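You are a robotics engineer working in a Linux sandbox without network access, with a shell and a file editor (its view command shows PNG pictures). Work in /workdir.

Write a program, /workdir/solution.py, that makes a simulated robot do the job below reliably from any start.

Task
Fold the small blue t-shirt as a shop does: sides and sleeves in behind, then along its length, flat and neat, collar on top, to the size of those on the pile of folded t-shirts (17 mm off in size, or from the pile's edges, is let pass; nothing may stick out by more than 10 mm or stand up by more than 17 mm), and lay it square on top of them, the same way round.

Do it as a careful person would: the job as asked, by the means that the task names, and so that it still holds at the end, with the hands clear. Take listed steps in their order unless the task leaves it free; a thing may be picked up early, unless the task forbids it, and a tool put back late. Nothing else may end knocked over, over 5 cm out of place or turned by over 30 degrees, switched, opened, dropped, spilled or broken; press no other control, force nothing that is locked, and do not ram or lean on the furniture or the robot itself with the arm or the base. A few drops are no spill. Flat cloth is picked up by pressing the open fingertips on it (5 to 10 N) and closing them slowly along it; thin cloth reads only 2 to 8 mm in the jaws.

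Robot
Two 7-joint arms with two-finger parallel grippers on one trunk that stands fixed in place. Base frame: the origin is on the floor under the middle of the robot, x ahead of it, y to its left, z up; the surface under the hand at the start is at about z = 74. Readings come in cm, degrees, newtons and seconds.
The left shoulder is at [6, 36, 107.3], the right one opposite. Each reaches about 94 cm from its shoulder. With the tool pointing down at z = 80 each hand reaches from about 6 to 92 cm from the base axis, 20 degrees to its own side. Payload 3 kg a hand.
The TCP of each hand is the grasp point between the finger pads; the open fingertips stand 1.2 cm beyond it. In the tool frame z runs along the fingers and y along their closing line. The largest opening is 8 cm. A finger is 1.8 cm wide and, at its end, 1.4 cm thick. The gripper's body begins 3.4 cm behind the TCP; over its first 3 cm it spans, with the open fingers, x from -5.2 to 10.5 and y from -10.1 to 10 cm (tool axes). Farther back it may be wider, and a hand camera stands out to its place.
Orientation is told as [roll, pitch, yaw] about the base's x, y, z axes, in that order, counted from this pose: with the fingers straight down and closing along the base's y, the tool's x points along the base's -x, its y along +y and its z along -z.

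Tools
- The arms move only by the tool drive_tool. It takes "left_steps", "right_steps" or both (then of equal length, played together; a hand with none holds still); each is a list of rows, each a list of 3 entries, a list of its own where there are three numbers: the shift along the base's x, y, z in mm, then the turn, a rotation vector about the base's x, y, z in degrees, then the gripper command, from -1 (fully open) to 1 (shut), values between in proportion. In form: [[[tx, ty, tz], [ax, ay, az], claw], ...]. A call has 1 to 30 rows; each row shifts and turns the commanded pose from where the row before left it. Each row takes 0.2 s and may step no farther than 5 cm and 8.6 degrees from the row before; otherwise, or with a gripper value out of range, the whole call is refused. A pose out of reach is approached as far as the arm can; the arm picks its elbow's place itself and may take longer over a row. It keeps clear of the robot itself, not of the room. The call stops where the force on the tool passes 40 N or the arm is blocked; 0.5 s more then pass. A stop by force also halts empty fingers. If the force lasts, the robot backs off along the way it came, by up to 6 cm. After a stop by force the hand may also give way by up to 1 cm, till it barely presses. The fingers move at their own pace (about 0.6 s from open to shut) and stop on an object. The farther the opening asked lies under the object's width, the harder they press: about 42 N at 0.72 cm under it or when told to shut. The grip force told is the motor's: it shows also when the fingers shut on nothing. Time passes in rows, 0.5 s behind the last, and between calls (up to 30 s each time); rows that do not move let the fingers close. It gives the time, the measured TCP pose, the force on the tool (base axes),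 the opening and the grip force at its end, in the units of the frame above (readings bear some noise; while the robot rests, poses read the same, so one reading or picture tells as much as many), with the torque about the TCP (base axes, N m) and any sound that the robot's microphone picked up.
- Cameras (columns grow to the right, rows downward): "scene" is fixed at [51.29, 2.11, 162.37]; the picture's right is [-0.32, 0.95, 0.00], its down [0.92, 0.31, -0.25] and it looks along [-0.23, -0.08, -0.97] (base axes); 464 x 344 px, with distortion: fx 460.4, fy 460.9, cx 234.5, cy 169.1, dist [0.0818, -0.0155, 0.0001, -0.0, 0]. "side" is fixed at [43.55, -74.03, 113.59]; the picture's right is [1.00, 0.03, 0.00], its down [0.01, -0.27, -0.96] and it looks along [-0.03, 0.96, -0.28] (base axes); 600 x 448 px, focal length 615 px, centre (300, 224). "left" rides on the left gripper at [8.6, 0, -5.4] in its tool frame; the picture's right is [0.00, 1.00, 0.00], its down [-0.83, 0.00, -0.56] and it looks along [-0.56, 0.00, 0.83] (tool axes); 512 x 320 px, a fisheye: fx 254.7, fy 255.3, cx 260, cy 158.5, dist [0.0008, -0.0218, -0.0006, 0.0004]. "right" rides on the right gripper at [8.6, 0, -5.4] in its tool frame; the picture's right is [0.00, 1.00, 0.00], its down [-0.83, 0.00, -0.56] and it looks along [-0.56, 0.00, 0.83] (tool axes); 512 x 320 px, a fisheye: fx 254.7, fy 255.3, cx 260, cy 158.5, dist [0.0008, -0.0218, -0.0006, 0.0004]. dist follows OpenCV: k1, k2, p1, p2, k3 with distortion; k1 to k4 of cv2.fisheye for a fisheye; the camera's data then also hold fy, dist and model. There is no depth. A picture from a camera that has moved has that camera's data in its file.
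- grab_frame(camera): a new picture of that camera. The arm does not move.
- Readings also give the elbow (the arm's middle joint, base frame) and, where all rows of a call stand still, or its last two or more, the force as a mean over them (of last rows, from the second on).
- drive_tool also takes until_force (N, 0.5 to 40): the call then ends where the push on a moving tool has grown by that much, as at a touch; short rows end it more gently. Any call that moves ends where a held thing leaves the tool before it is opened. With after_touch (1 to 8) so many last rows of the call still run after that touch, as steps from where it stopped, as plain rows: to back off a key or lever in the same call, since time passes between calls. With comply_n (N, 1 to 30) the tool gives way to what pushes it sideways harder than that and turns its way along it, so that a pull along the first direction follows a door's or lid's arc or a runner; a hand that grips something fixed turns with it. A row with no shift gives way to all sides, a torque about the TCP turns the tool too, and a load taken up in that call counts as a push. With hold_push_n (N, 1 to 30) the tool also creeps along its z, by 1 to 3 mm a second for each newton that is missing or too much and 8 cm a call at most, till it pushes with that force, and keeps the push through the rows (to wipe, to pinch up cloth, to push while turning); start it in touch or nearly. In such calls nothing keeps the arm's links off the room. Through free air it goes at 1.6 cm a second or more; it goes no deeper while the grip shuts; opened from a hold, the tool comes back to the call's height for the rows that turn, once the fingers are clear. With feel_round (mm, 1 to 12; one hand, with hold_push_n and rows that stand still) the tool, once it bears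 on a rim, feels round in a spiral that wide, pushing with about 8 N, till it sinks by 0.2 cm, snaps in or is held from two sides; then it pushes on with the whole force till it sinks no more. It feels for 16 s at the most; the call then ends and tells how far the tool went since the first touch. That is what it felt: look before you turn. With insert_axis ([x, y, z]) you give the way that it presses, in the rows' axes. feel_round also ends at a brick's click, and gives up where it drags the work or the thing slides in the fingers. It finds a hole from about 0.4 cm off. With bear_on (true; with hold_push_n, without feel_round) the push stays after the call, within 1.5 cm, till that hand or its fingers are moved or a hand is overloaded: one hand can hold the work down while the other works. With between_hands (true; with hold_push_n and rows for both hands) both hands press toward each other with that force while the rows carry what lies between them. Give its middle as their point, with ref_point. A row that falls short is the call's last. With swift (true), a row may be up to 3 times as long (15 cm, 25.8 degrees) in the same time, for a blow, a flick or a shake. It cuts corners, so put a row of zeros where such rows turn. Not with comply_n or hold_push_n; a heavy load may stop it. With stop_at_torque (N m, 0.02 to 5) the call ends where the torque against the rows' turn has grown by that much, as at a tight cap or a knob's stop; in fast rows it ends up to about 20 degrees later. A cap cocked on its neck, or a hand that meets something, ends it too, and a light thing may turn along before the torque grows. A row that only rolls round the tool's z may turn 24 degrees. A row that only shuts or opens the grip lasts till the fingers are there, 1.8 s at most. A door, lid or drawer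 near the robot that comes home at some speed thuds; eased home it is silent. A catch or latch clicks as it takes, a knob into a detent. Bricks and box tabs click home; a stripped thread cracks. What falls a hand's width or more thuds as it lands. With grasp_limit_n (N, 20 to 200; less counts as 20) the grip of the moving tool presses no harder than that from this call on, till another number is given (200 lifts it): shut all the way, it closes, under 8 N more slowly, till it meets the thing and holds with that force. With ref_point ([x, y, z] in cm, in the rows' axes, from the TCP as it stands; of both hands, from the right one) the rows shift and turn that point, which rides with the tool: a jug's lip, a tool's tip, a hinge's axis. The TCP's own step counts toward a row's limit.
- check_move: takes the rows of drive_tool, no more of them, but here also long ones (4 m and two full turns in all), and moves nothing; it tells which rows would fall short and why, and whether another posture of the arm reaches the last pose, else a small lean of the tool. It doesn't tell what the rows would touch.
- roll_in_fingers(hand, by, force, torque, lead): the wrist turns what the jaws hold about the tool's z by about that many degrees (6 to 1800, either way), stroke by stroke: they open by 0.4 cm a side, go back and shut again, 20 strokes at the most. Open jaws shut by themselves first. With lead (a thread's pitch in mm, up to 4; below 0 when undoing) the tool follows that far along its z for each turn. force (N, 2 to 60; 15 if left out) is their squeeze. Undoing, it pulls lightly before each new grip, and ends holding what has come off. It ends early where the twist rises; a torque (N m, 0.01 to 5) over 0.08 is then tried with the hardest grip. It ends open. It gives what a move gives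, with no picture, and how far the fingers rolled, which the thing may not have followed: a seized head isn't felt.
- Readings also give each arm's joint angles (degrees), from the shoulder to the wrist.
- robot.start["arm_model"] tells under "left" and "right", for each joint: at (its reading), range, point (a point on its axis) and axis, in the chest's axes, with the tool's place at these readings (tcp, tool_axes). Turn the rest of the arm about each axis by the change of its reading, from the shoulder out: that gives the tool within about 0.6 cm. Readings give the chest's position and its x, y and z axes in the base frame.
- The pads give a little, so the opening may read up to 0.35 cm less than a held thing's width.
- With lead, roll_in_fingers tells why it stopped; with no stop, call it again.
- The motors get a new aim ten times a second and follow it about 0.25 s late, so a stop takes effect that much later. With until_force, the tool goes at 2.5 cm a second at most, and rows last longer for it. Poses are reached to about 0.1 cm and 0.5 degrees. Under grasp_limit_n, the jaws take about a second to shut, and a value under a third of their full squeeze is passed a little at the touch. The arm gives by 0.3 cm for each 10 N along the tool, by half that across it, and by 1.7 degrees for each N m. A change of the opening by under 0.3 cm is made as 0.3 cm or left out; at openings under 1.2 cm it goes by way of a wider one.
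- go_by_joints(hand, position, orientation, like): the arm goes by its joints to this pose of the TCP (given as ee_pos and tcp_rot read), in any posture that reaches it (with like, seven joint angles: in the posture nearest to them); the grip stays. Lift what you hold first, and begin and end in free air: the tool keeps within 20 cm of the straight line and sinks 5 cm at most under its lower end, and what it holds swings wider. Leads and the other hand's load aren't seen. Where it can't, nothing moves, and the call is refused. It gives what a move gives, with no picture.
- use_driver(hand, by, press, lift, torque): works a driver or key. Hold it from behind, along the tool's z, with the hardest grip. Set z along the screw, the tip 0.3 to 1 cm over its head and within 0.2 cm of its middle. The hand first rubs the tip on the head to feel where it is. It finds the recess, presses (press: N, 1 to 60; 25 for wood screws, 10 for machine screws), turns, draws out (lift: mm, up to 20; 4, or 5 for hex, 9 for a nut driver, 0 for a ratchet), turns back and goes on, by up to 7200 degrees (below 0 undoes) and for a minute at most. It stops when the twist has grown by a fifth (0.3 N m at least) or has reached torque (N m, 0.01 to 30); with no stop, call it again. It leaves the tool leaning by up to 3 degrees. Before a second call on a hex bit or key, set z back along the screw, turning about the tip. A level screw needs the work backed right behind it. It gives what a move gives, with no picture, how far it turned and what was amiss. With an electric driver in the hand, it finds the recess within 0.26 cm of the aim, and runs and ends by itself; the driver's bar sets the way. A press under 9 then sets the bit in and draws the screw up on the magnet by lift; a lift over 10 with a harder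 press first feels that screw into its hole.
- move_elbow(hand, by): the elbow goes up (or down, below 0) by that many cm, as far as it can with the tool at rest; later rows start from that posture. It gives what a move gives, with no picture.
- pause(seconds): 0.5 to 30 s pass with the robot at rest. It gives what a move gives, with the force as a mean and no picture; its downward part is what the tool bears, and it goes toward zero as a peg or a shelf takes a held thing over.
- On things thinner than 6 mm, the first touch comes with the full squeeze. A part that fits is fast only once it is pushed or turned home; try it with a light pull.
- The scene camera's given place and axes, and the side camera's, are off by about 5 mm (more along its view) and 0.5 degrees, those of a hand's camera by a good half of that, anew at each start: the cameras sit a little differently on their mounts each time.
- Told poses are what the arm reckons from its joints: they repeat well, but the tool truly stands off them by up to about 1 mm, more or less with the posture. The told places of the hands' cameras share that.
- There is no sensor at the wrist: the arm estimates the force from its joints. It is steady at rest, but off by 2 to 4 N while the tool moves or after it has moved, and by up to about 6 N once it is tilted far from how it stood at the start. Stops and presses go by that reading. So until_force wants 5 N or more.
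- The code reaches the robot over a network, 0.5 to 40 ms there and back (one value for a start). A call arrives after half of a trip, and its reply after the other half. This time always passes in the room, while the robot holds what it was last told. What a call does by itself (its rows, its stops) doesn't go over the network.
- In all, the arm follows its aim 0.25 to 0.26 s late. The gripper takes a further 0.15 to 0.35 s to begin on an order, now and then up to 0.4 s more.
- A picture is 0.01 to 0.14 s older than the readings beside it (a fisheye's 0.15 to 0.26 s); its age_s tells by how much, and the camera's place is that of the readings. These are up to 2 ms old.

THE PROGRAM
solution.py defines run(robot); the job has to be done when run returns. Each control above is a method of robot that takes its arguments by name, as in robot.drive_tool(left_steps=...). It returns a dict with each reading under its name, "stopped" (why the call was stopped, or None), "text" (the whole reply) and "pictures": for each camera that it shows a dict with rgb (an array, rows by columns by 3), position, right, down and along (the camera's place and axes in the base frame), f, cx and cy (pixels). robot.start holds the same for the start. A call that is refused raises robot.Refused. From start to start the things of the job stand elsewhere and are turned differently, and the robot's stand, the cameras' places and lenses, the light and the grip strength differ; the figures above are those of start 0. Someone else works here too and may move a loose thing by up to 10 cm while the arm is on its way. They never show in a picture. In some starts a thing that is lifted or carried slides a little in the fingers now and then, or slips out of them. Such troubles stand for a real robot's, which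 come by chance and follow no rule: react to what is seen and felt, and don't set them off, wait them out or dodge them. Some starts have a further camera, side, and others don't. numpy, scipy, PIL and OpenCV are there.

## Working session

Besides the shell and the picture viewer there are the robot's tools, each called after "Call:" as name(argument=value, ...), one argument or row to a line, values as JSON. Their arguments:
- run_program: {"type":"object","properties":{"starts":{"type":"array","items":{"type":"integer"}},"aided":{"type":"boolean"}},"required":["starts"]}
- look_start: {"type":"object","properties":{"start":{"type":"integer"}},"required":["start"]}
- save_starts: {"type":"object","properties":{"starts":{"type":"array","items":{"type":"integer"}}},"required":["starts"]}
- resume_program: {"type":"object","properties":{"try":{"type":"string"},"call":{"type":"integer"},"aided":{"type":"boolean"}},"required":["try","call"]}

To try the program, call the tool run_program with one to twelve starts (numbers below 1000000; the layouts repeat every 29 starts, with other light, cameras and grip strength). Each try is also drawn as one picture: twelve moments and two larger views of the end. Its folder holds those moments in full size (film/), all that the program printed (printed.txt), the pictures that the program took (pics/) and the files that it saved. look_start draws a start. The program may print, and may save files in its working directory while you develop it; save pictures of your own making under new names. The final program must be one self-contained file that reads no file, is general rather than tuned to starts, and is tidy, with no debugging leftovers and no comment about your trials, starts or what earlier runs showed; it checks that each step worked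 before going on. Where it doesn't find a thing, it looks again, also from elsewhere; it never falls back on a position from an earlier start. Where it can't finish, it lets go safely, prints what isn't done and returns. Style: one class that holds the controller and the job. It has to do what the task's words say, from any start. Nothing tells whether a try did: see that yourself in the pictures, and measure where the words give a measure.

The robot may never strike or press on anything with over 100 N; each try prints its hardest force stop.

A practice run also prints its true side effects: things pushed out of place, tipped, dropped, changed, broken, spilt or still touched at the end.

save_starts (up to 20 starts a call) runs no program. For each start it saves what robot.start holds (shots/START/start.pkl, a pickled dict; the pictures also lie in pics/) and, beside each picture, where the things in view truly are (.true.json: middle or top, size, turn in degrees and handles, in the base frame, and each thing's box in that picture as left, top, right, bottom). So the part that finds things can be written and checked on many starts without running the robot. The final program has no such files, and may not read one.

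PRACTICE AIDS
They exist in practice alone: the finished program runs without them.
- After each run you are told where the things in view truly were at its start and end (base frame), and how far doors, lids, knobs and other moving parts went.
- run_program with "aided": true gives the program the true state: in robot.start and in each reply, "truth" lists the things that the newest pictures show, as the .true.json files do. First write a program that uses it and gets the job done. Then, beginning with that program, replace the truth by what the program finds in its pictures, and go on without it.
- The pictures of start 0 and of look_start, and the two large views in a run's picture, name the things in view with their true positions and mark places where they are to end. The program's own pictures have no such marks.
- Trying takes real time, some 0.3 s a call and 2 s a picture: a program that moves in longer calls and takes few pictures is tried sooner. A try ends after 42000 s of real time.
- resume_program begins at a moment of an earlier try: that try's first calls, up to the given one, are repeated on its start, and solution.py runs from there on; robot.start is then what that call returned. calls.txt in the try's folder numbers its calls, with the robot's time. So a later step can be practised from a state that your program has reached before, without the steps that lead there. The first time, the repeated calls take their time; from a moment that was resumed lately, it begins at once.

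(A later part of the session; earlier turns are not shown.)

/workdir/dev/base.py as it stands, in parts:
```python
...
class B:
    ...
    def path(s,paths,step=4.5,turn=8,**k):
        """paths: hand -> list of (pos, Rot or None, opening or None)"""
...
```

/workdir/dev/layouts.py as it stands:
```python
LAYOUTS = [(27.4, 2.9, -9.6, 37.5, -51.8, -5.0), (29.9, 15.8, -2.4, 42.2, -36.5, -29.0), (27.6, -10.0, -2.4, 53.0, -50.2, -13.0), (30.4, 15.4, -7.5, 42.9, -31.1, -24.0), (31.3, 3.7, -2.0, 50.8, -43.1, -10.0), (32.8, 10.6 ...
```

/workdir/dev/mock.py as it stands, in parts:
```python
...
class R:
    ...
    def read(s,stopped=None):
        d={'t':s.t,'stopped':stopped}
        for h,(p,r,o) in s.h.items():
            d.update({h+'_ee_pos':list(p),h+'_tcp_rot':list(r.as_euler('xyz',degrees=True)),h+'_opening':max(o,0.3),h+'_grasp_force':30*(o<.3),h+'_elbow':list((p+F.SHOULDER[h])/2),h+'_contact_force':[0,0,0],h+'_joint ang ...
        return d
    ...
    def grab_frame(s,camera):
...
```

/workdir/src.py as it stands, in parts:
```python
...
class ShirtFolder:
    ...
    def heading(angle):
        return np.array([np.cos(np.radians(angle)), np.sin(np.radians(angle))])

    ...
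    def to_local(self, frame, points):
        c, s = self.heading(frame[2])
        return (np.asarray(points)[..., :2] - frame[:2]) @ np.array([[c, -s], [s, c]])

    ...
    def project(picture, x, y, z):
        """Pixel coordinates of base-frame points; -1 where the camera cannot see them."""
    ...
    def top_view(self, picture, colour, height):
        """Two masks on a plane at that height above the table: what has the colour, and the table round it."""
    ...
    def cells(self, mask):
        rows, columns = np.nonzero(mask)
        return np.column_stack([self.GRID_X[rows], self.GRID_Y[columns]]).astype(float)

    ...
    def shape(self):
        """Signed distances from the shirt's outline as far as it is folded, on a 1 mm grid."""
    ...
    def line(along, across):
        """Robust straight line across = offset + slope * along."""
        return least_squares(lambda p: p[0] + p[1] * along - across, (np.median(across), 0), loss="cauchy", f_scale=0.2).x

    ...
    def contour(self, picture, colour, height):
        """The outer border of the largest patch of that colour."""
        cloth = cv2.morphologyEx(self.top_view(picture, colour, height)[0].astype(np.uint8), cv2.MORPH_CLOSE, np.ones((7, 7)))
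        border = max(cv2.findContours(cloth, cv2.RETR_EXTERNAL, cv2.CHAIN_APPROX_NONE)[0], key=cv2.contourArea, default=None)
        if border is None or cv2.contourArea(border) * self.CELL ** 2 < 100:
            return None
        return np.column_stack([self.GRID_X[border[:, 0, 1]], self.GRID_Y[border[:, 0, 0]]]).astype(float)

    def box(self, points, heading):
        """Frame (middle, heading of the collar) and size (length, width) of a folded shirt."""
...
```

View /workdir/runs/044_start496/film.png

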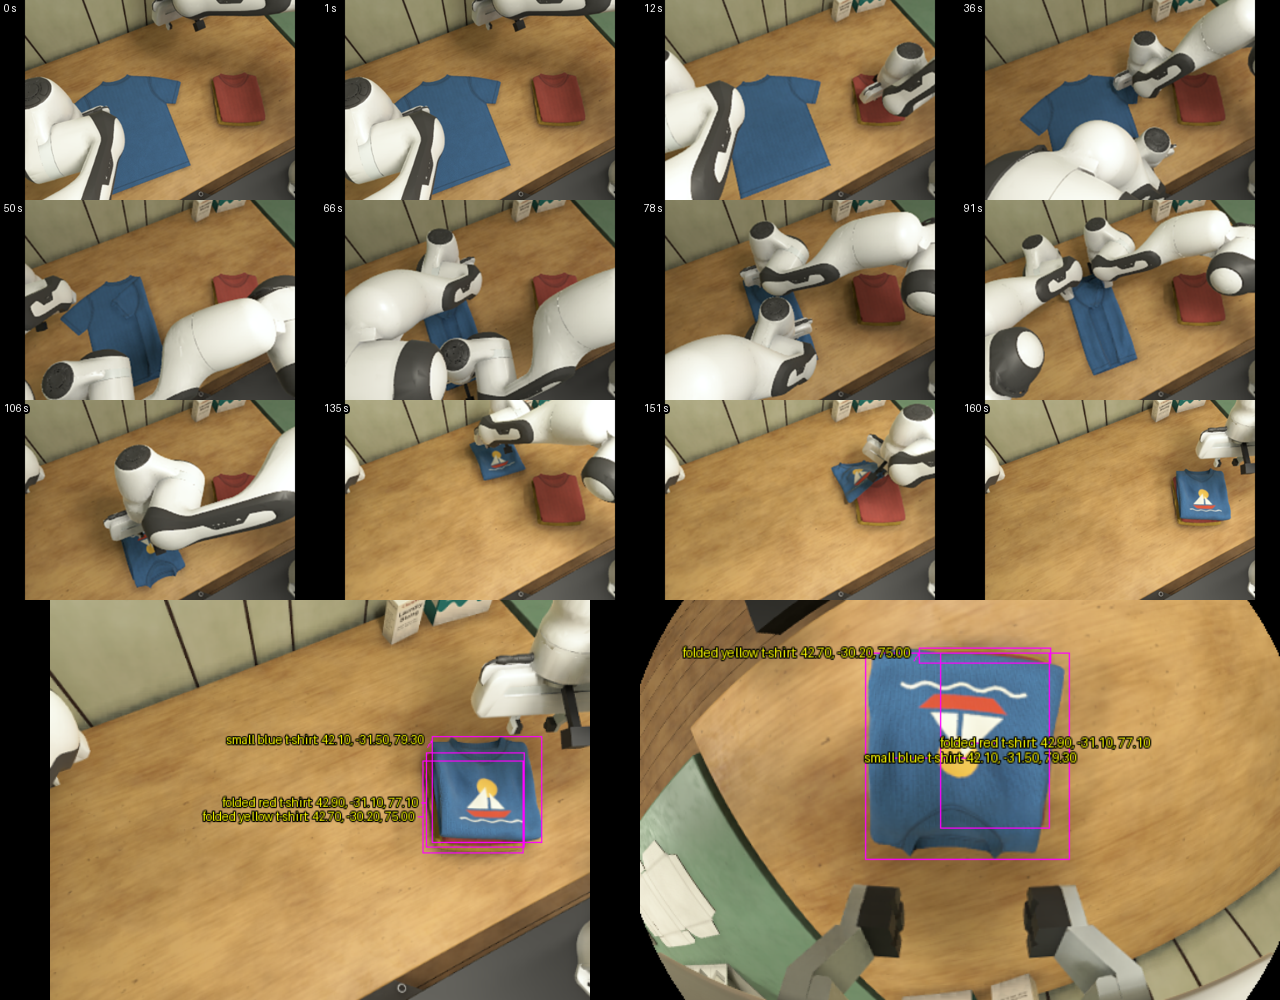

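```bash
cd /workdir && cat dev/tails.py; echo ------; cat dev/rear.py; echo -----; cat dev/skew.py; ls runs/044_start494/pics | tail -14
```

```text
# top views of the three tail pictures of each aided run, with alternative estimators
import sys,re,pickle,glob,cv2,numpy as np
sys.path[:0]=['/workdir','/workdir/dev']
import src
np.set_printoptions(precision=1,suppress=True,linewidth=220,floatmode='fixed')
F=src.ShirtFolder; f=F.__new__(F)
def nums(l): return np.array([float(x) for x in re.findall(r'-?\d+\.?\d*',l)])
rows=[]
for d in sys.argv[1:]:
    feels=[]; ims=[]; out=[]
    for l in open(d+'/log.txt'):
        if l.startswith('feel'): feels.append(nums(l)[0])
        if l.startswith('  look'): k=int(l.split()[1])
        if l.startswith('measure_folded red'): P=nums(l)
        if l.startswith('  t=') and '|r' in l: g=nums(l.split('|r')[1])[:2]
        if l.startswith('tail'):
            v=nums(l); f.table=feels[1]-0.27
            p=pickle.load(open(f'{d}/{k:02d}look_right.pkl','rb'))
            fr=np.array([*g,P[2]+40])
            pts=f.to_local(fr,f.cells(f.top_view(p,'blue',0.7)[0]))
            pts=pts[(np.abs(pts[:,1])<1.3*pts[:,0])&(pts[:,0]<27)]
            r=np.linalg.norm(pts,axis=1); sel=pts[r>np.percentile(r,99.7)-1.5]
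            alt=[]
            for a in (15,25):
                s=pts@f.heading(a); q=pts[s>np.percentile(s,99.7)-1.2]; alt.append(q.mean(0))
            out.append('%5.1f | %5.1f %5.1f %5.1f'%(v[2],v[1]+sel[:,1].mean(),v[1]+alt[0][1],v[1]+alt[1][1]))
            S=8; a,b=np.meshgrid(np.arange(28,8,-1/S),np.arange(14,-14,-1/S),indexing='ij'); c,s=f.heading(fr[2])
            u,w=F.project(p,(fr[0]+c*a-s*b).astype('f4'),(fr[1]+s*a+c*b).astype('f4'),np.float32(f.table+.7))
            im=cv2.remap(np.ascontiguousarray(p['rgb'][...,::-1]),u,w,cv2.INTER_LINEAR)
            for q,col in ((sel.mean(0),(0,0,255)),(alt[0],(0,255,0)),(alt[1],(255,255,255))): cv2.circle(im,(int((14-q[1])*S),int((28-q[0])*S)),3,col,1)
            cv2.putText(im,d.split('start')[-1],(3,14),0,.5,(255,255,255),1); ims.append(im)
    print(d,'  ||  '.join(out))
    while len(ims)<3: ims.insert(0,ims[0]*0)
    rows.append(np.hstack(ims[:3]))
if len(rows)%2: rows.append(rows[0]*0)
cv2.imwrite('/tmp/m.png',np.vstack([np.hstack(rows[i:i+2]) for i in range(0,len(rows),2)]))
------
import sys,glob,re; sys.path[:0]=['/workdir']
import src,pickle,numpy as np
np.set_printoptions(precision=1,suppress=True,linewidth=220,floatmode='fixed')
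def nums(l): return np.array([float(x) for x in re.findall(r'-?\d+\.?\d*',l)])
class R: pass
r=R(); r.start=pickle.load(open('shots/0/start.pkl','rb')); f=src.ShirtFolder(r)
for d,true in (('020_start114',(61.4,-34.7,2)),('021_start123',(59.4,-35.4,-31))):
    T=[l for l in open(f'runs/{d}/log.txt') if l.startswith('T d')]
    track=np.array(true)+(0,0,40.); tl=lambda p:f.to_local(np.array([0,0,40.]),np.array(p))
    for l,fn in zip(T,sorted(glob.glob(f'runs/{d}/*d*_right.pkl'))):
        v=nums(l)[1:]; g=tl(v[:2]); p=pickle.load(open(fn,'rb'))
        c=f.to_local(track,f.cells(f.top_view(p,'blue',0.7)[0]))-g
        c=c[(np.abs(c[:,1])<c[:,0])&(c[:,0]<36)]; rr=np.linalg.norm(c,axis=1); m=np.percentile(rr,99.7)
        print(l.split()[1],'grip',g,'com',tl(v[2:4]),'neck',tl(v[4:6]),'corner',tl(v[15:17]),'| rmax %.1f'%m,*[c[rr>m-k].mean(0)+g for k in (1,3,5,7)])
-----
import sys,re,numpy as np,ast
np.set_printoptions(precision=1,suppress=True,linewidth=200)
def R(a): a=np.radians(a); return np.array([[np.cos(a),-np.sin(a)],[np.sin(a),np.cos(a)]])
def nums(l): return np.array([float(x) for x in re.findall(r'-?\d+\.?\d*',l)])
for d in sys.argv[1:]:
    T=None; off=None; red=None; out=[]; strip=None
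    for l in open(d+'/log.txt'):
        if 'Tblue' in l: v=nums(l); T=dict(c=v[:3],own=v[3:15].reshape(4,3),neck=v[15:18],top=v[18],cor=v[19:31].reshape(4,3))
        if 'Tred' in l: red=nums(l)
        if (l.startswith('square_up') or l.startswith('strip [')) and T and np.linalg.norm(T['neck'][:2]-T['own'][0,:2])>35 and np.linalg.norm(nums(l)[:2]-T['own'][:2,:2].mean(0))<4:
            strip=nums(l); loc=lambda p:(p[...,:2]-strip[:2])@R(strip[2]); off=loc(T['own'][:2]).mean(0)[1]; s0=f"strip w{strip[-2:]} neck{loc(T['neck'])} hem{loc(T['own'][:2]).ravel()} slv{loc(T['own'][2:]).ravel()}"
        if l.startswith('measure_folded blue') or l.startswith('blue ['):
            v=nums(l); k=(T['neck'][:2]-T['own'][:2,:2].mean(0))@R(v[2]); out.append(f"[{v[3]:.1f}x{v[4]:.1f} k{k[1]-off:+.1f} a{k[0]:.1f} z{T['top']-74:.1f}]"); last=v
    if not out: continue
    print(d,s0); print('    ',*out)
    loc=lambda p:(p[...,:2]-red[:2])@R(red[3])
    print('     seen centre',loc(last),'dhead %.1f'%(last[2]-red[3]),'corners',*loc(T['cor']),'neck',loc(T['neck']))
104_right.json
104_right.png
106_right.json
106_right.png
108_right.json
108_right.png
113_right.json
113_right.png
115_right.json
115_right.png
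117_right.json
117_right.png
123_right.json
123_right.png
```

```bash
cd /workdir && cat > dev/tailset.py <<'EOF'
# data set of the drag pictures of the unaided tries, with the final heading
import sys,glob,pickle,json,cv2,numpy as np
sys.path[:0]=['/workdir','/workdir/dev']
import src
from scipy.spatial.transform import Rotation as Rot
exec(open('/workdir/dev/layouts.py').read())
np.set_printoptions(precision=1,suppress=True,linewidth=220,floatmode='fixed',sign='+')
F=src.ShirtFolder.__new__(src.ShirtFolder); F.table=74.0
def load(f):
    j=json.load(open(f[:-3]+'json')); return {**j,'rgb':np.ascontiguousarray(cv2.imread(f)[...,::-1])}
def tcp(p):
    r,d,a=(np.array(p[k]) for k in('right','down','along'))
    x=-0.83*d-0.56*a; z=-0.56*d+0.83*a; x/=np.linalg.norm(x); z/=np.linalg.norm(z)
    return np.array(p['position'])-8.6*x+5.4*z
data=[]
for d in sorted(sum((glob.glob(f'runs/{r}_start*') for r in('036','038','042','043','044')),[])):
    n=int(d.split('start')[-1]); P=np.array(LAYOUTS[n%29][3:])
    fs=sorted(glob.glob(d+'/pics/*_right.png'))
    ps=[load(f) for f in fs[-7:]]
    p0=load(fs[0]); 
    pts=F.contour(ps[-1],'blue',5.2); fr,size=F.box(pts,P[2]); q=F.to_local(P,pts)
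    track=P+(0,0,40)
    T=np.array([[*F.to_local(track,tcp(p)),tcp(p)[2]] for p in ps[:-1]])
    data.append(dict(d=d,n=n,P=P,fr=fr,size=size,q=q,ps=ps[:-1],T=T,last=ps[-1]))
    print(d,n%29,'%+.1f'%(fr[2]-P[2]),*T[-4:])
pickle.dump(data,open('/tmp/tailset.pkl','wb'))
EOF
python3 dev/tailset.py
```

```text
runs/036_start310 20 +3.9 [+20.4  -0.2 +86.3] [+14.0  +0.3 +89.4] [ +9.0  +1.5 +89.4] [ +3.9  -0.1 +89.5]
runs/036_start312 22 +0.1 [+19.9  -0.2 +86.3] [+13.8  +0.2 +89.4] [ +8.8  +0.6 +89.5] [ +3.9  -0.9 +89.4]
runs/036_start313 23 -0.4 [+20.3  -0.3 +86.1] [+13.9  -0.0 +89.3] [ +8.9  -1.2 +89.3] [ +3.9  -1.7 +89.3]
runs/036_start316 26 +1.7 [+19.9  -0.8 +86.2] [+14.3  -0.4 +89.3] [ +9.2  +0.9 +89.4] [ +4.2  -1.0 +89.4]
runs/036_start318 28 -3.1 [+20.0  -0.4 +86.3] [+14.0  -0.0 +89.5] [ +9.1  +0.3 +89.4] [ +4.0  -1.1 +89.5]
runs/036_start319 0 +3.0 [+19.8  -0.6 +86.3] [+13.1  +0.1 +89.4] [ +8.1  -0.9 +89.5] [ +3.1  -1.2 +89.5]
runs/036_start321 2 -0.8 [+20.1  +0.1 +86.4] [+13.9  +0.1 +89.4] [ +8.9  +0.1 +89.4] [ +3.9  -0.9 +89.4]
runs/036_start326 7 +1.9 [+19.7  -1.8 +86.1] [+13.5  -0.2 +89.3] [ +8.5  +2.0 +89.3] [ +3.6  -1.1 +89.3]
runs/036_start337 18 +0.9 [+19.9  -0.5 +86.2] [+13.0  +0.0 +89.4] [ +8.1  -1.9 +89.4] [ +3.2  -1.8 +89.4]
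runs/036_start338 19 +1.8 [+20.0  -0.4 +86.3] [+13.9  -0.1 +89.5] [ +8.8  +0.8 +89.5] [ +3.9  -0.8 +89.5]
runs/036_start344 25 +1.7 [+19.7  -0.1 +86.3] [+13.7  +0.3 +89.5] [ +8.7  -0.7 +89.5] [ +3.8  -1.2 +89.4]
runs/036_start346 27 +1.2 [+20.4  -0.1 +86.2] [+14.3  +0.2 +89.4] [ +9.3  -0.5 +89.4] [ +4.3  -1.0 +89.4]
runs/038_start407 1 +5.3 [+19.9  +0.3 +86.1] [+13.4  +0.5 +89.3] [ +8.4  +2.7 +89.2] [ +3.5  +0.1 +89.2]
runs/038_start409 3 +0.2 [+19.7  +0.1 +86.3] [+13.7  +0.4 +89.4] [ +8.8  +1.1 +89.4] [ +3.7  -0.3 +89.4]
runs/038_start410 4 -1.3 [+19.5  -0.1 +86.2] [+13.2  +0.4 +89.3] [ +8.2  +0.4 +89.4] [ +3.2  -0.6 +89.4]
runs/038_start411 5 +3.4 [+20.3  -0.1 +86.2] [+14.2  +0.2 +89.4] [ +9.2  +1.2 +89.4] [ +4.2  -0.5 +89.4]
runs/038_start412 6 -0.5 [+20.4  -0.2 +86.2] [+13.1  +0.1 +89.2] [ +8.1  +0.3 +89.2] [ +3.1  -0.7 +89.2]
runs/038_start414 8 +0.5 [+19.6  +0.8 +86.3] [+13.1  +1.0 +89.5] [ +8.1  +0.6 +89.4] [ +3.1  -0.4 +89.4]
runs/038_start415 9 +0.8 [+19.9  -0.1 +86.1] [+13.4  +0.4 +89.3] [ +8.4  +1.1 +89.3] [ +3.3  -0.1 +89.3]
runs/038_start416 10 -0.3 [+20.4  +0.0 +86.2] [+14.3  +0.2 +89.3] [ +9.2  +3.1 +89.2] [ +4.3  -0.4 +89.3]
runs/038_start417 11 +2.6 [+19.1  +0.3 +86.3] [+13.6  +0.5 +89.4] [ +8.7  +0.6 +89.4] [ +3.7  -0.5 +89.4]
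runs/038_start418 12 +1.9 [+19.9  -0.1 +86.2] [+13.5  +0.1 +89.2] [ +8.4  +0.1 +89.2] [ +3.5  -0.8 +89.2]
runs/038_start419 13 +4.8 [+19.9  +0.1 +86.3] [+14.3  +0.6 +89.4] [ +9.3  +1.5 +89.4] [ +4.4  -0.4 +89.5]
runs/038_start420 14 -0.3 [+20.0  +0.1 +86.3] [+13.1  +0.2 +89.4] [ +8.2  -1.3 +89.4] [ +3.2  -1.5 +89.4]
runs/042_start421 15 +1.1 [+19.7  +0.6 +86.2] [+13.7  +0.7 +89.5] [ +8.7  +2.4 +89.5] [ +3.7  +0.0 +89.4]
runs/042_start422 16 +2.1 [+20.3  -0.1 +86.1] [+14.1  -0.1 +89.4] [ +9.1  -0.1 +89.3] [ +4.2  -1.3 +89.3]
runs/042_start423 17 +3.1 [+19.7  +0.2 +86.2] [+14.0  -0.2 +89.4] [ +9.0  +0.5 +89.3] [ +4.0  -1.2 +89.4]
runs/042_start427 21 +3.6 [+20.3  +0.4 +86.3] [+14.1  +0.4 +89.4] [ +9.0  -0.2 +89.3] [ +4.0  -0.9 +89.4]
runs/042_start430 24 +0.3 [+20.9  -0.2 +86.2] [+13.5  +0.1 +89.3] [ +8.6  -1.4 +89.3] [ +3.6  -1.2 +89.4]
runs/042_start435 0 -0.1 [+20.7  -0.5 +86.3] [+14.6  -0.6 +89.4] [ +9.6  -0.9 +89.4] [ +4.6  -1.5 +89.4]
runs/042_start437 2 +2.5 [+19.9  +0.6 +86.2] [+13.9  +0.5 +89.4] [ +8.9  +1.1 +89.4] [ +3.9  -0.5 +89.3]
runs/042_start441 6 +1.3 [+20.4  -0.1 +86.1] [+14.3  -0.1 +89.2] [ +9.3  -1.3 +89.3] [ +4.4  -1.4 +89.3]
runs/042_start442 7 +3.3 [+19.3  -1.9 +86.2] [+13.6  -0.5 +89.5] [ +8.5  +0.4 +89.5] [ +3.5  -1.4 +89.4]
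runs/042_start448 13 +0.2 [+20.1  -0.1 +86.4] [+13.8  +0.0 +89.4] [ +8.8  -1.2 +89.3] [ +3.8  -1.3 +89.4]
runs/042_start455 20 +4.0 [+20.0  +0.1 +86.3] [+14.2  +0.0 +89.5] [ +9.2  +0.8 +89.5] [ +4.3  -0.9 +89.4]
runs/042_start460 25 +0.2 [+20.5  +0.3 +86.2] [+14.1  +0.4 +89.5] [ +9.1  +3.3 +89.4] [ +4.1  +0.7 +89.4]
runs/043_start465 1 -2.5 [+19.4  +0.2 +86.1] [+14.0  +0.1 +89.3] [ +9.0  +2.1 +89.3] [ +4.1  -0.3 +89.3]
runs/043_start467 3 +0.3 [+19.6  -0.5 +86.2] [+13.1  -0.4 +89.3] [ +8.1  -2.1 +89.3] [ +3.1  -2.0 +89.4]
runs/043_start472 8 -0.6 [+20.1  -0.2 +86.3] [+14.0  -0.1 +89.5] [ +9.1  -0.3 +89.5] [ +4.1  -1.0 +89.6]
runs/043_start473 9 +0.3 [+20.5  +0.2 +86.3] [+13.6  +0.3 +89.4] [ +8.7  +0.3 +89.4] [ +3.8  -0.7 +89.4]
runs/043_start474 10 +0.5 [+20.8  -0.7 +86.1] [+14.3  -0.8 +89.2] [ +9.4  +0.5 +89.2] [ +4.4  -1.4 +89.2]
runs/043_start482 18 -1.8 [+20.6  -0.4 +86.1] [+14.0  -0.4 +89.2] [ +9.0  -0.7 +89.2] [ +4.0  -1.5 +89.2]
runs/043_start483 19 -1.3 [+20.2  -0.5 +86.1] [+14.2  -0.3 +89.3] [ +9.3  +0.4 +89.3] [ +4.2  -1.1 +89.2]
runs/043_start486 22 +1.7 [+20.2  -0.1 +86.3] [+14.2  -0.0 +89.4] [ +9.3  -1.2 +89.4] [ +4.3  -1.5 +89.4]
runs/043_start487 23 +1.7 [+19.2  +0.5 +86.2] [+14.0  +0.5 +89.4] [ +9.0  +1.6 +89.4] [ +4.0  -0.1 +89.3]
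runs/043_start490 26 +2.9 [+19.5  +0.5 +86.3] [+13.9  +0.4 +89.6] [ +8.9  -0.2 +89.5] [ +3.9  -1.1 +89.5]
runs/043_start491 27 +2.6 [+20.0  +0.3 +86.3] [+14.0  +0.2 +89.6] [ +9.0  +0.3 +89.5] [ +4.1  -0.7 +89.5]
runs/043_start492 28 +0.9 [+20.8  -0.3 +86.1] [+13.9  -0.2 +89.4] [ +8.9  -0.6 +89.3] [ +3.9  -1.4 +89.3]
runs/044_start493 0 +2.8 [+19.3  -0.3 +86.2] [+13.7  +0.1 +89.4] [ +8.8  -1.7 +89.4] [ +3.8  -1.7 +89.4]
runs/044_start494 1 -3.0 [+20.0  -0.0 +86.2] [+14.3  -0.1 +89.4] [ +9.4  -0.7 +89.4] [ +4.5  -1.4 +89.4]
runs/044_start496 3 -3.6 [+19.8  -0.8 +86.2] [+13.6  -0.5 +89.3] [ +8.6  -1.6 +89.3] [ +3.7  -2.1 +89.3]
runs/044_start497 4 -0.9 [+19.8  -0.1 +86.2] [+13.2  +0.2 +89.4] [ +8.2  +0.2 +89.4] [ +3.3  -0.3 +89.4]
runs/044_start499 6 +3.5 [+20.5  -0.1 +86.3] [+14.4  +0.1 +89.5] [ +9.4  +0.8 +89.6] [ +4.4  -0.7 +89.5]
runs/044_start503 10 -2.2 [+19.7  -0.2 +86.2] [+14.0  -0.2 +89.4] [ +9.0  -0.1 +89.4] [ +4.1  -1.3 +89.3]
runs/044_start505 12 +1.5 [+20.3  -0.5 +86.2] [+14.0  -0.1 +89.4] [ +9.1  -1.2 +89.4] [ +4.0  -1.7 +89.3]
runs/044_start506 13 +1.4 [+19.9  +0.0 +86.3] [+14.2  +0.3 +89.4] [ +9.2  +0.4 +89.4] [ +4.2  -0.6 +89.4]
runs/044_start513 20 +0.3 [+20.2  -0.1 +86.1] [+14.7  -0.2 +89.2] [ +9.7  -0.8 +89.2] [ +4.8  -1.7 +89.3]
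runs/044_start514 21 -0.3 [+20.0  +0.0 +86.1] [+14.1  +0.3 +89.4] [ +9.1  -1.0 +89.3] [ +4.2  -1.5 +89.3]
runs/044_start517 24 +3.1 [+20.2  -0.1 +86.1] [+14.0  +0.4 +89.4] [ +9.0  +1.2 +89.3] [ +4.0  -0.3 +89.3]
runs/044_start520 27 +0.8 [+20.4  +0.0 +86.1] [+13.9  +0.4 +89.2] [ +8.9  +0.3 +89.2] [ +3.9  -0.6 +89.2]
```

```bash
cd /workdir && cat > dev/tailfit.py <<'EOF'
import sys,pickle,cv2,numpy as np
sys.path[:0]=['/workdir','/workdir/dev']
import src
F=src.ShirtFolder.__new__(src.ShirtFolder); F.table=74.0
D=pickle.load(open('/tmp/tailset.pkl','rb'))
D.sort(key=lambda e:e['fr'][2]-e['P'][2])
ims=[]
for e in D[:8]+D[26:34]+D[-8:]:
    fr=e['P']+(0,0,40); p=e['ps'][-1]
    S=9; a,b=np.meshgrid(np.arange(32,4,-1/S),np.arange(16,-16,-1/S),indexing='ij'); c,s=F.heading(fr[2])
    u,w=F.project(p,(fr[0]+c*a-s*b).astype('f4'),(fr[1]+s*a+c*b).astype('f4'),np.float32(F.table+.7))
    im=cv2.remap(np.ascontiguousarray(p['rgb'][...,::-1]),u,w,cv2.INTER_LINEAR)
    cv2.line(im,(16*S,0),(16*S,im.shape[0]),(0,255,0),1)
    cv2.putText(im,'%d %+.1f'%(e['n'],e['fr'][2]-e['P'][2]),(3,16),0,.6,(255,255,255),2); ims.append(im)
cv2.imwrite('/tmp/m.png',np.vstack([np.hstack(ims[i:i+6]) for i in range(0,24,6)]))
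EOF
rm -f /tmp/m.png; python3 dev/tailfit.py
```

```text
(no output)
```

View /tmp/m.png

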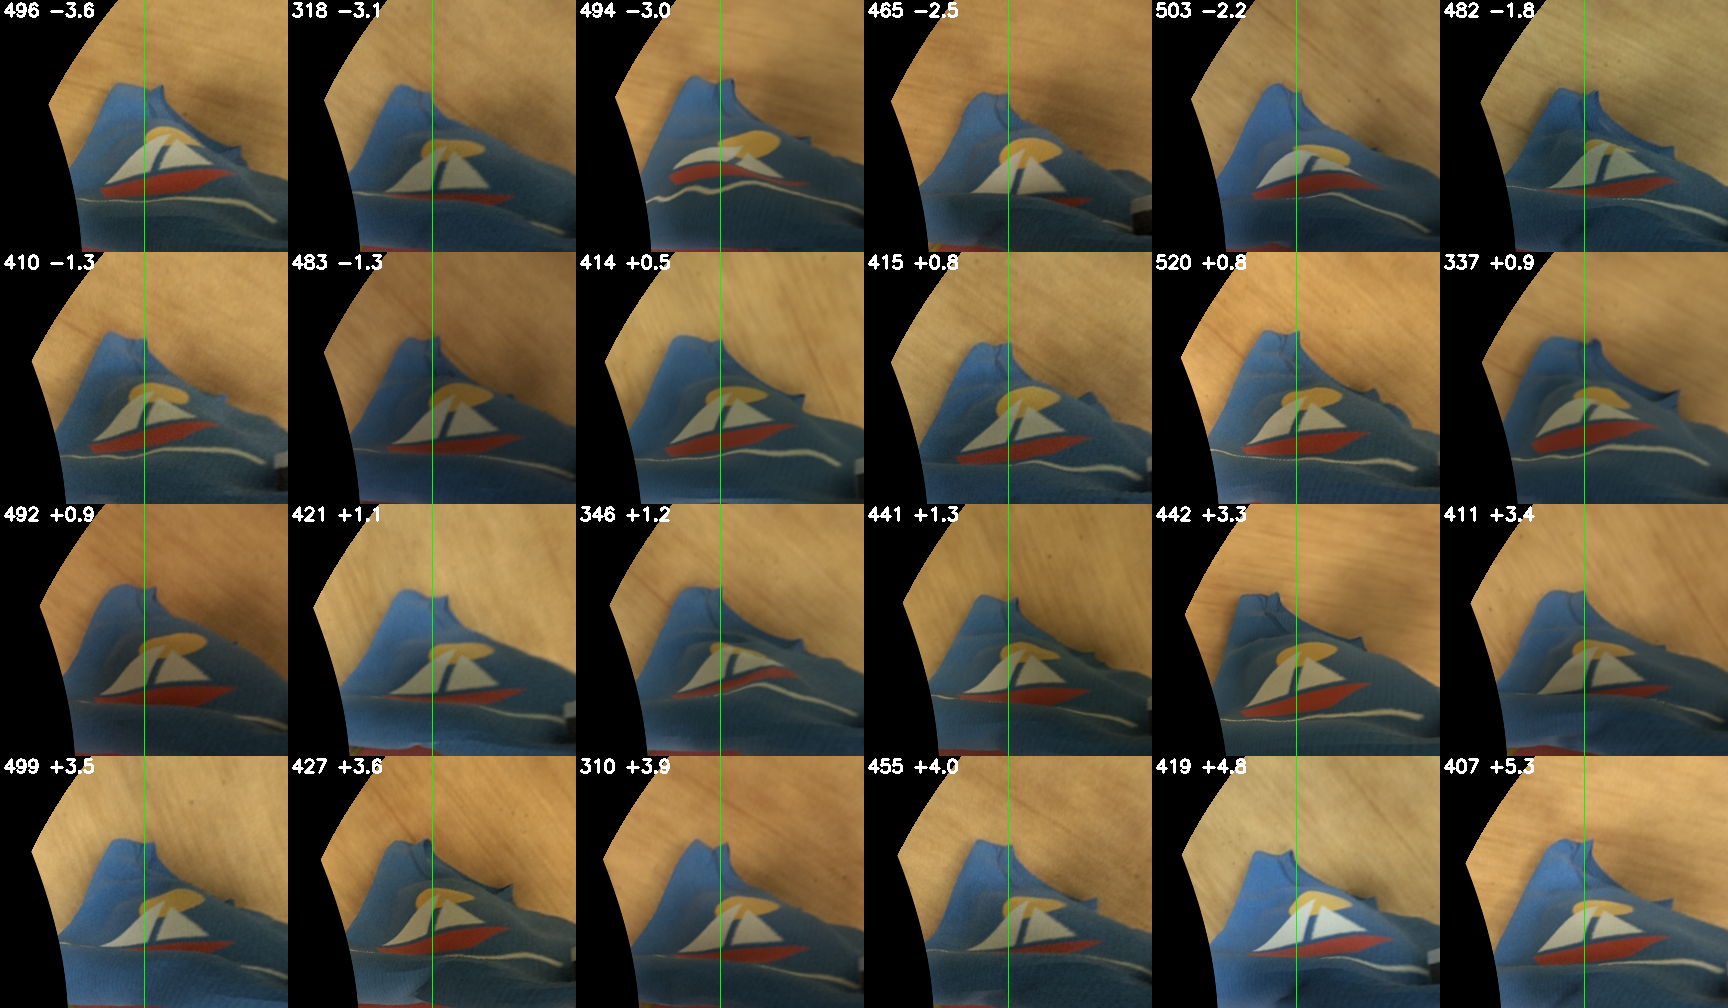

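```bash
cd /workdir && cat > dev/tailfit2.py <<'EOF'
import sys,pickle,cv2,itertools,numpy as np
sys.path[:0]=['/workdir','/workdir/dev']
import src
np.set_printoptions(precision=2,suppress=True,linewidth=220,floatmode='fixed',sign='+')
F=src.ShirtFolder.__new__(src.ShirtFolder); F.table=74.0
D=pickle.load(open('/tmp/tailset.pkl','rb'))
OFF={'036':.25,'038':.25,'042':.45,'043':.72,'044':.72}
rows=[];Y=[]
for e in D:
    fr=e['P']+(0,0,40); f={}
    for k in (1,2,3):
        p=e['ps'][k-4]; g=e['T'][k-4,:2]
        pts=F.to_local(fr,F.cells(F.top_view(p,'blue',0.7)[0]))-g
        al=pts; pts=pts[(np.abs(pts[:,1])<1.3*pts[:,0])&(pts[:,0]<27)]
        r=pts@F.heading(15); m=np.percentile(r,99.7)
        f[f'tail{k}']=g[1]+pts[r>m-1.2,1].mean(); f[f'reach{k}']=m; f[f'g{k}']=g[1]
        xs=np.arange(m-9,m-3.5,.5); le=[pts[np.abs(pts[:,0]-x)<.3,1].max() for x in xs]; ri=[pts[np.abs(pts[:,0]-x)<.3,1].min() for x in xs]
        c=np.polyfit(xs-xs.mean(),le,1); f[f'lslope{k}']=c[0]*10; f[f'loff{k}']=c[1]+g[1]; f[f'roff{k}']=np.mean(ri)+g[1]
    f['gx']=e['T'][-1,0]; f['off']=OFF[e['d'][5:8]]; f['ph']=e['P'][2]/20; f['span']=np.linalg.norm(e['P'][:2]-(6,-36))/10
    f['len']=e['size'][0]; f['wid']=e['size'][1]
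    rows.append(f); Y.append(e['fr'][2]-e['P'][2])
Y=np.array(Y); names=list(rows[0]); X=np.array([[r[n] for n in names] for r in rows])
pickle.dump((names,X,Y),open('/tmp/xy.pkl','wb'))
print('std',Y.std())
def loo(ix):
    A=np.c_[np.ones(len(Y)),X[:,ix]]; H=A@np.linalg.pinv(A); r=(Y-H@Y)/(1-np.diag(H)); return np.sqrt(np.mean(r**2)),np.linalg.lstsq(A,Y,rcond=None)[0][1:]
for n in (1,2,3,4):
    res=sorted((loo(list(ix))[0],ix) for ix in itertools.combinations(range(len(names)),n))[:4]
    for s,ix in res: print(n,'%.2f'%s,[names[i] for i in ix],loo(list(ix))[1])
print(dict(zip(names,X.std(0).round(2))))
EOF
python3 dev/tailfit2.py
```

```text
std 1.9484651161485762
1 1.84 ['lslope3'] [+1.03]
1 1.93 ['g1'] [+1.68]
1 1.95 ['g3'] [+0.90]
1 1.96 ['g2'] [+0.40]
2 1.75 ['g3', 'lslope3'] [+1.18 +1.20]
2 1.77 ['g1', 'lslope3'] [+1.77 +1.07]
2 1.80 ['g2', 'lslope3'] [+0.47 +1.11]
2 1.82 ['lslope2', 'g3'] [+0.78 +2.46]
3 1.74 ['g1', 'reach2', 'lslope3'] [+1.91 -0.54 +1.13]
3 1.74 ['reach1', 'g1', 'lslope3'] [-0.64 +1.86 +1.13]
3 1.75 ['lslope2', 'g3', 'lslope3'] [+0.41 +1.94 +0.90]
3 1.75 ['g1', 'reach3', 'lslope3'] [+1.89 -0.55 +1.14]
4 1.69 ['g1', 'reach3', 'lslope3', 'wid'] [+2.37 -1.37 +1.39 +1.86]
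4 1.69 ['g1', 'reach2', 'lslope3', 'wid'] [+2.31 -1.09 +1.31 +1.55]
4 1.71 ['reach1', 'g1', 'lslope3', 'wid'] [-1.17 +2.15 +1.28 +1.27]
4 1.72 ['g1', 'reach3', 'lslope3', 'len'] [+1.60 -1.10 +1.05 +1.27]
{'tail1': np.float64(1.08), 'reach1': np.float64(0.72), 'g1': np.float64(0.34), 'lslope1': np.float64(1.5), 'loff1': np.float64(0.6), 'roff1': np.float64(0.78), 'tail2': np.float64(0.65), 'reach2': np.float64(0.9), 'g2': np.float64(1.21), 'lslope2': np.float64(1.5), 'loff2': np.float64(0.69), 'roff2': np.float64(1.4), 'tail3': np.float64(0.58), 'reach3': np.float64(0.81), 'g3': np.float64(0.57), 'lslope3': np.float64(0.73), 'loff3': np.float64(0.38), 'roff3': np.float64(2.03), 'gx': np.float64(0.4), 'off': np.float64(0.21), 'ph': np.float64(0.86), 'span': np.float64(0.71), 'len': np.float64(0.51), 'wid': np.float64(0.49)}
```

```bash
cd /workdir && ls runs/035_start291 runs/035_start291/pics | head -80 | tr '\n' ' '; echo; ls runs/035_start291/pics/*true* 2>/dev/null | tail -3; cat dev/tail.py; grep -h Tblue runs/035_*/log.txt | tail -2
```

```text
runs/035_start291: 00look_left.pkl 00look_left.png 00look_right.pkl 00look_right.png 00look_scene.pkl 00look_scene.png 00look_side.pkl 00look_side.png 01look_left.pkl 01look_left.png 01look_right.pkl 01look_right.png 01look_scene.pkl 01look_scene.png 01look_side.pkl 01look_side.png 02look_left.pkl 02look_left.png 02look_right.pkl 02look_right.png 03look_right.pkl 03look_right.png 04look_right.pkl 04look_right.png 05look_left.pkl 05look_left.png 05look_right.pkl 05look_right.png 06look_left.pkl 06look_left.png 06look_right.pkl 06look_right.png 07look_left.pkl 07look_left.png 07look_right.pkl 07look_right.png 08look_left.pkl 08look_left.png 08look_right.pkl 08look_right.png 09look_left.pkl 09look_left.png 09look_right.pkl 09look_right.png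 10look_left.pkl 10look_left.png 10look_right.pkl 10look_right.png 11look_left.pkl 11look_left.png 11look_right.pkl 11look_right.png 12look_right.pkl 12look_right.png 13look_right.pkl 13look_right.png 14look_right.pkl 14look_right.png 15look_right.pkl 15look_right.png 16look_right.pkl 16look_right.png 17look_right.pkl 17look_right.png 18look_right.pkl 18look_right.png 19look_right.pkl 19look_right.png 20look_right.pkl 20look_right.png 21look_right.pkl 21look_right.png 22end_scene.pkl 22end_scene.png 22end_side.pkl 22end_side.png calls.txt film film.png 


import os, pickle, time, traceback
START = int(os.getcwd().split('start')[-1]) if 'start' in os.getcwd() else 0
np.set_printoptions(precision=2, suppress=True, linewidth=250)
def log(*a):
    with open('log.txt', 'a') as f: print(*[round(float(x), 2) if isinstance(x, (float, np.floating)) else np.array(x) if isinstance(x, (list, tuple)) and x and isinstance(x[0], (float, np.floating)) else x for x in a], file=f)
class Dev(ShirtFolder):
    n = 0; truth = None; LIMIT = None; PATS = ()
    def snap(self, tag, *cams):
        out = []
        for c in cams:
            try: r = self.robot.grab_frame(camera=c)
            except Exception: continue
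            p = r['pictures'][c]; out.append(self.corrected(c, p)); self.truth = r.get('truth')
            pickle.dump(out[-1], open(f'{self.n:02d}{tag}_{c}.pkl', 'wb')); cv2.imwrite(f'{self.n:02d}{tag}_{c}.png', p['rgb'][..., ::-1])
        self.n += 1
        return out
    def look(self, *cams):
        out = self.snap('look', *cams); log('  look', self.n - 1)
        for t in self.truth or []:
            if 'red t' in t['name']: log('  Tred', t['centre'], t['yaw'] + 90)
            if 'blue t' in t['name']: log('  Tblue', t['centre'], t['own_corners'], t['neck'], 'top', t['top_z'], t['corners'])
        return out
    def show(self, hands, stopped):
        s = self.state
        log('  t=%.1f' % s['t'], stopped or '', *['|%s %s err%s F%s o%.2f g%.0f' % (h[0], s[h+'_ee_pos'], self.place_of(h)-self.sent[h][0], s[h+'_contact_force'], s[h+'_opening'], s[h+'_grasp_force']) for h in hands])
        log('    J', *['%s %s' % (s[h+'_elbow'], s[h+'_joint angles']) for h in hands])
    def drive(self, rows, **o):
        if self.LIMIT and not o: o['grasp_limit_n'] = self.LIMIT
        stopped = super().drive(rows, **o); self.show(rows, stopped)
        if stopped and not o: log('STOP', {h: p[-1] for h, p in rows.items()}, stopped, self.state['text'][600:1200].replace('\n', ' / '))
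        return stopped
    def raise_elbow(self, hand):
        t = self.state['t']; super().raise_elbow(hand)
        if self.state['t'] != t: log('elbow', hand); self.show([hand], self.state['stopped'])
    def pinch(self, grips, *a, **k):
        r = super().pinch(grips, *a, **k); log('pinch', [(self.state[h+'_opening'], self.state[h+'_grasp_force']) for h in grips]); return r
    def fit(self, points, frame):
        f, m = super().fit(points, frame)
        if len(points): b = self.outside(self.shape(), self.to_local(f, points)); log('fit', len(self.folded), f, m, 'stray', np.percentile(np.append(b[b < 18], 0), 98))
        return f, m
    def beyond_packet(self, points):
        b = super().beyond_packet(points); log('corner', len(points), np.percentile(np.abs(b), 70), np.median(b)); return b
    def trailing_corner(self, track):
        v = super().trailing_corner(track); log('tail', self.to_local(track, self.aim['right']), v); return v
def logged(name):
    def f(self, *a, **k):
        try: r = getattr(ShirtFolder, name)(self, *a, **k)
        except ShirtFolder.Trouble as e: log(name, 'RAISED', repr(e)); raise
        log(name, *[x for x in a if isinstance(x, str)], *([x for x in r if not isinstance(x, dict)] if isinstance(r, tuple) else [r])); return r
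    setattr(Dev, name, f)
for name in 'feel measure_folded better_place staging_place side_is_in length_is_folded lies_on_pile fold_side fold_length lay_on_pile square_up'.split(): logged(name)
def run(robot):
    d = Dev(robot); d.__dict__.update(VARIANTS.get(START, {})); log(VARIANTS.get(START, {}))
    try:
        d.run()
    except Exception as e: log('EXC', traceback.format_exc(limit=-4)); print('EXC', repr(e)[:150])
    d.snap('end', 'side', 'scene')
  Tblue [ 55.5 -46.6  79.7] [[63.5, -47.5, 75.9], [61.5, -51.1, 75.6], [59.1, -43.6, 75.7], [57.0, -52.1, 80.7]] [ 64.2 -48.9  74.2] top 89.6 [[60.7, -58.0, 75.9], [66.4, -40.4, 75.1], [46.5, -37.2, 78.1], [50.1, -52.1, 86.3]]
  Tblue [ 45.5 -49.8  79.3] [[54.8, -51.3, 79.6], [52.5, -54.7, 79.2], [50.8, -46.9, 79.4], [46.1, -56.0, 79.8]] [ 55.8 -53.8  78.5] top 81.2 [[51.5, -62.4, 78.8], [58.5, -46.0, 80.5], [39.7, -37.4, 79.4], [33.1, -54.6, 78.9]]
```

```bash
cd /workdir && cat > dev/endtruth.py <<'EOF'


def run(robot):
    import json
    ShirtFolder(robot).run()
    out = {}
    for camera in robot.start["pictures"]:
        for t in robot.grab_frame(camera=camera).get("truth") or []:
            out[t["name"]] = t
    json.dump(out, open("end_truth.json", "w"), default=lambda o: np.asarray(o).tolist())
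EOF
cat src.py dev/endtruth.py > solution.py && python3 -c "import ast;ast.parse(open('solution.py').read())"
```

```text
(no output)
```

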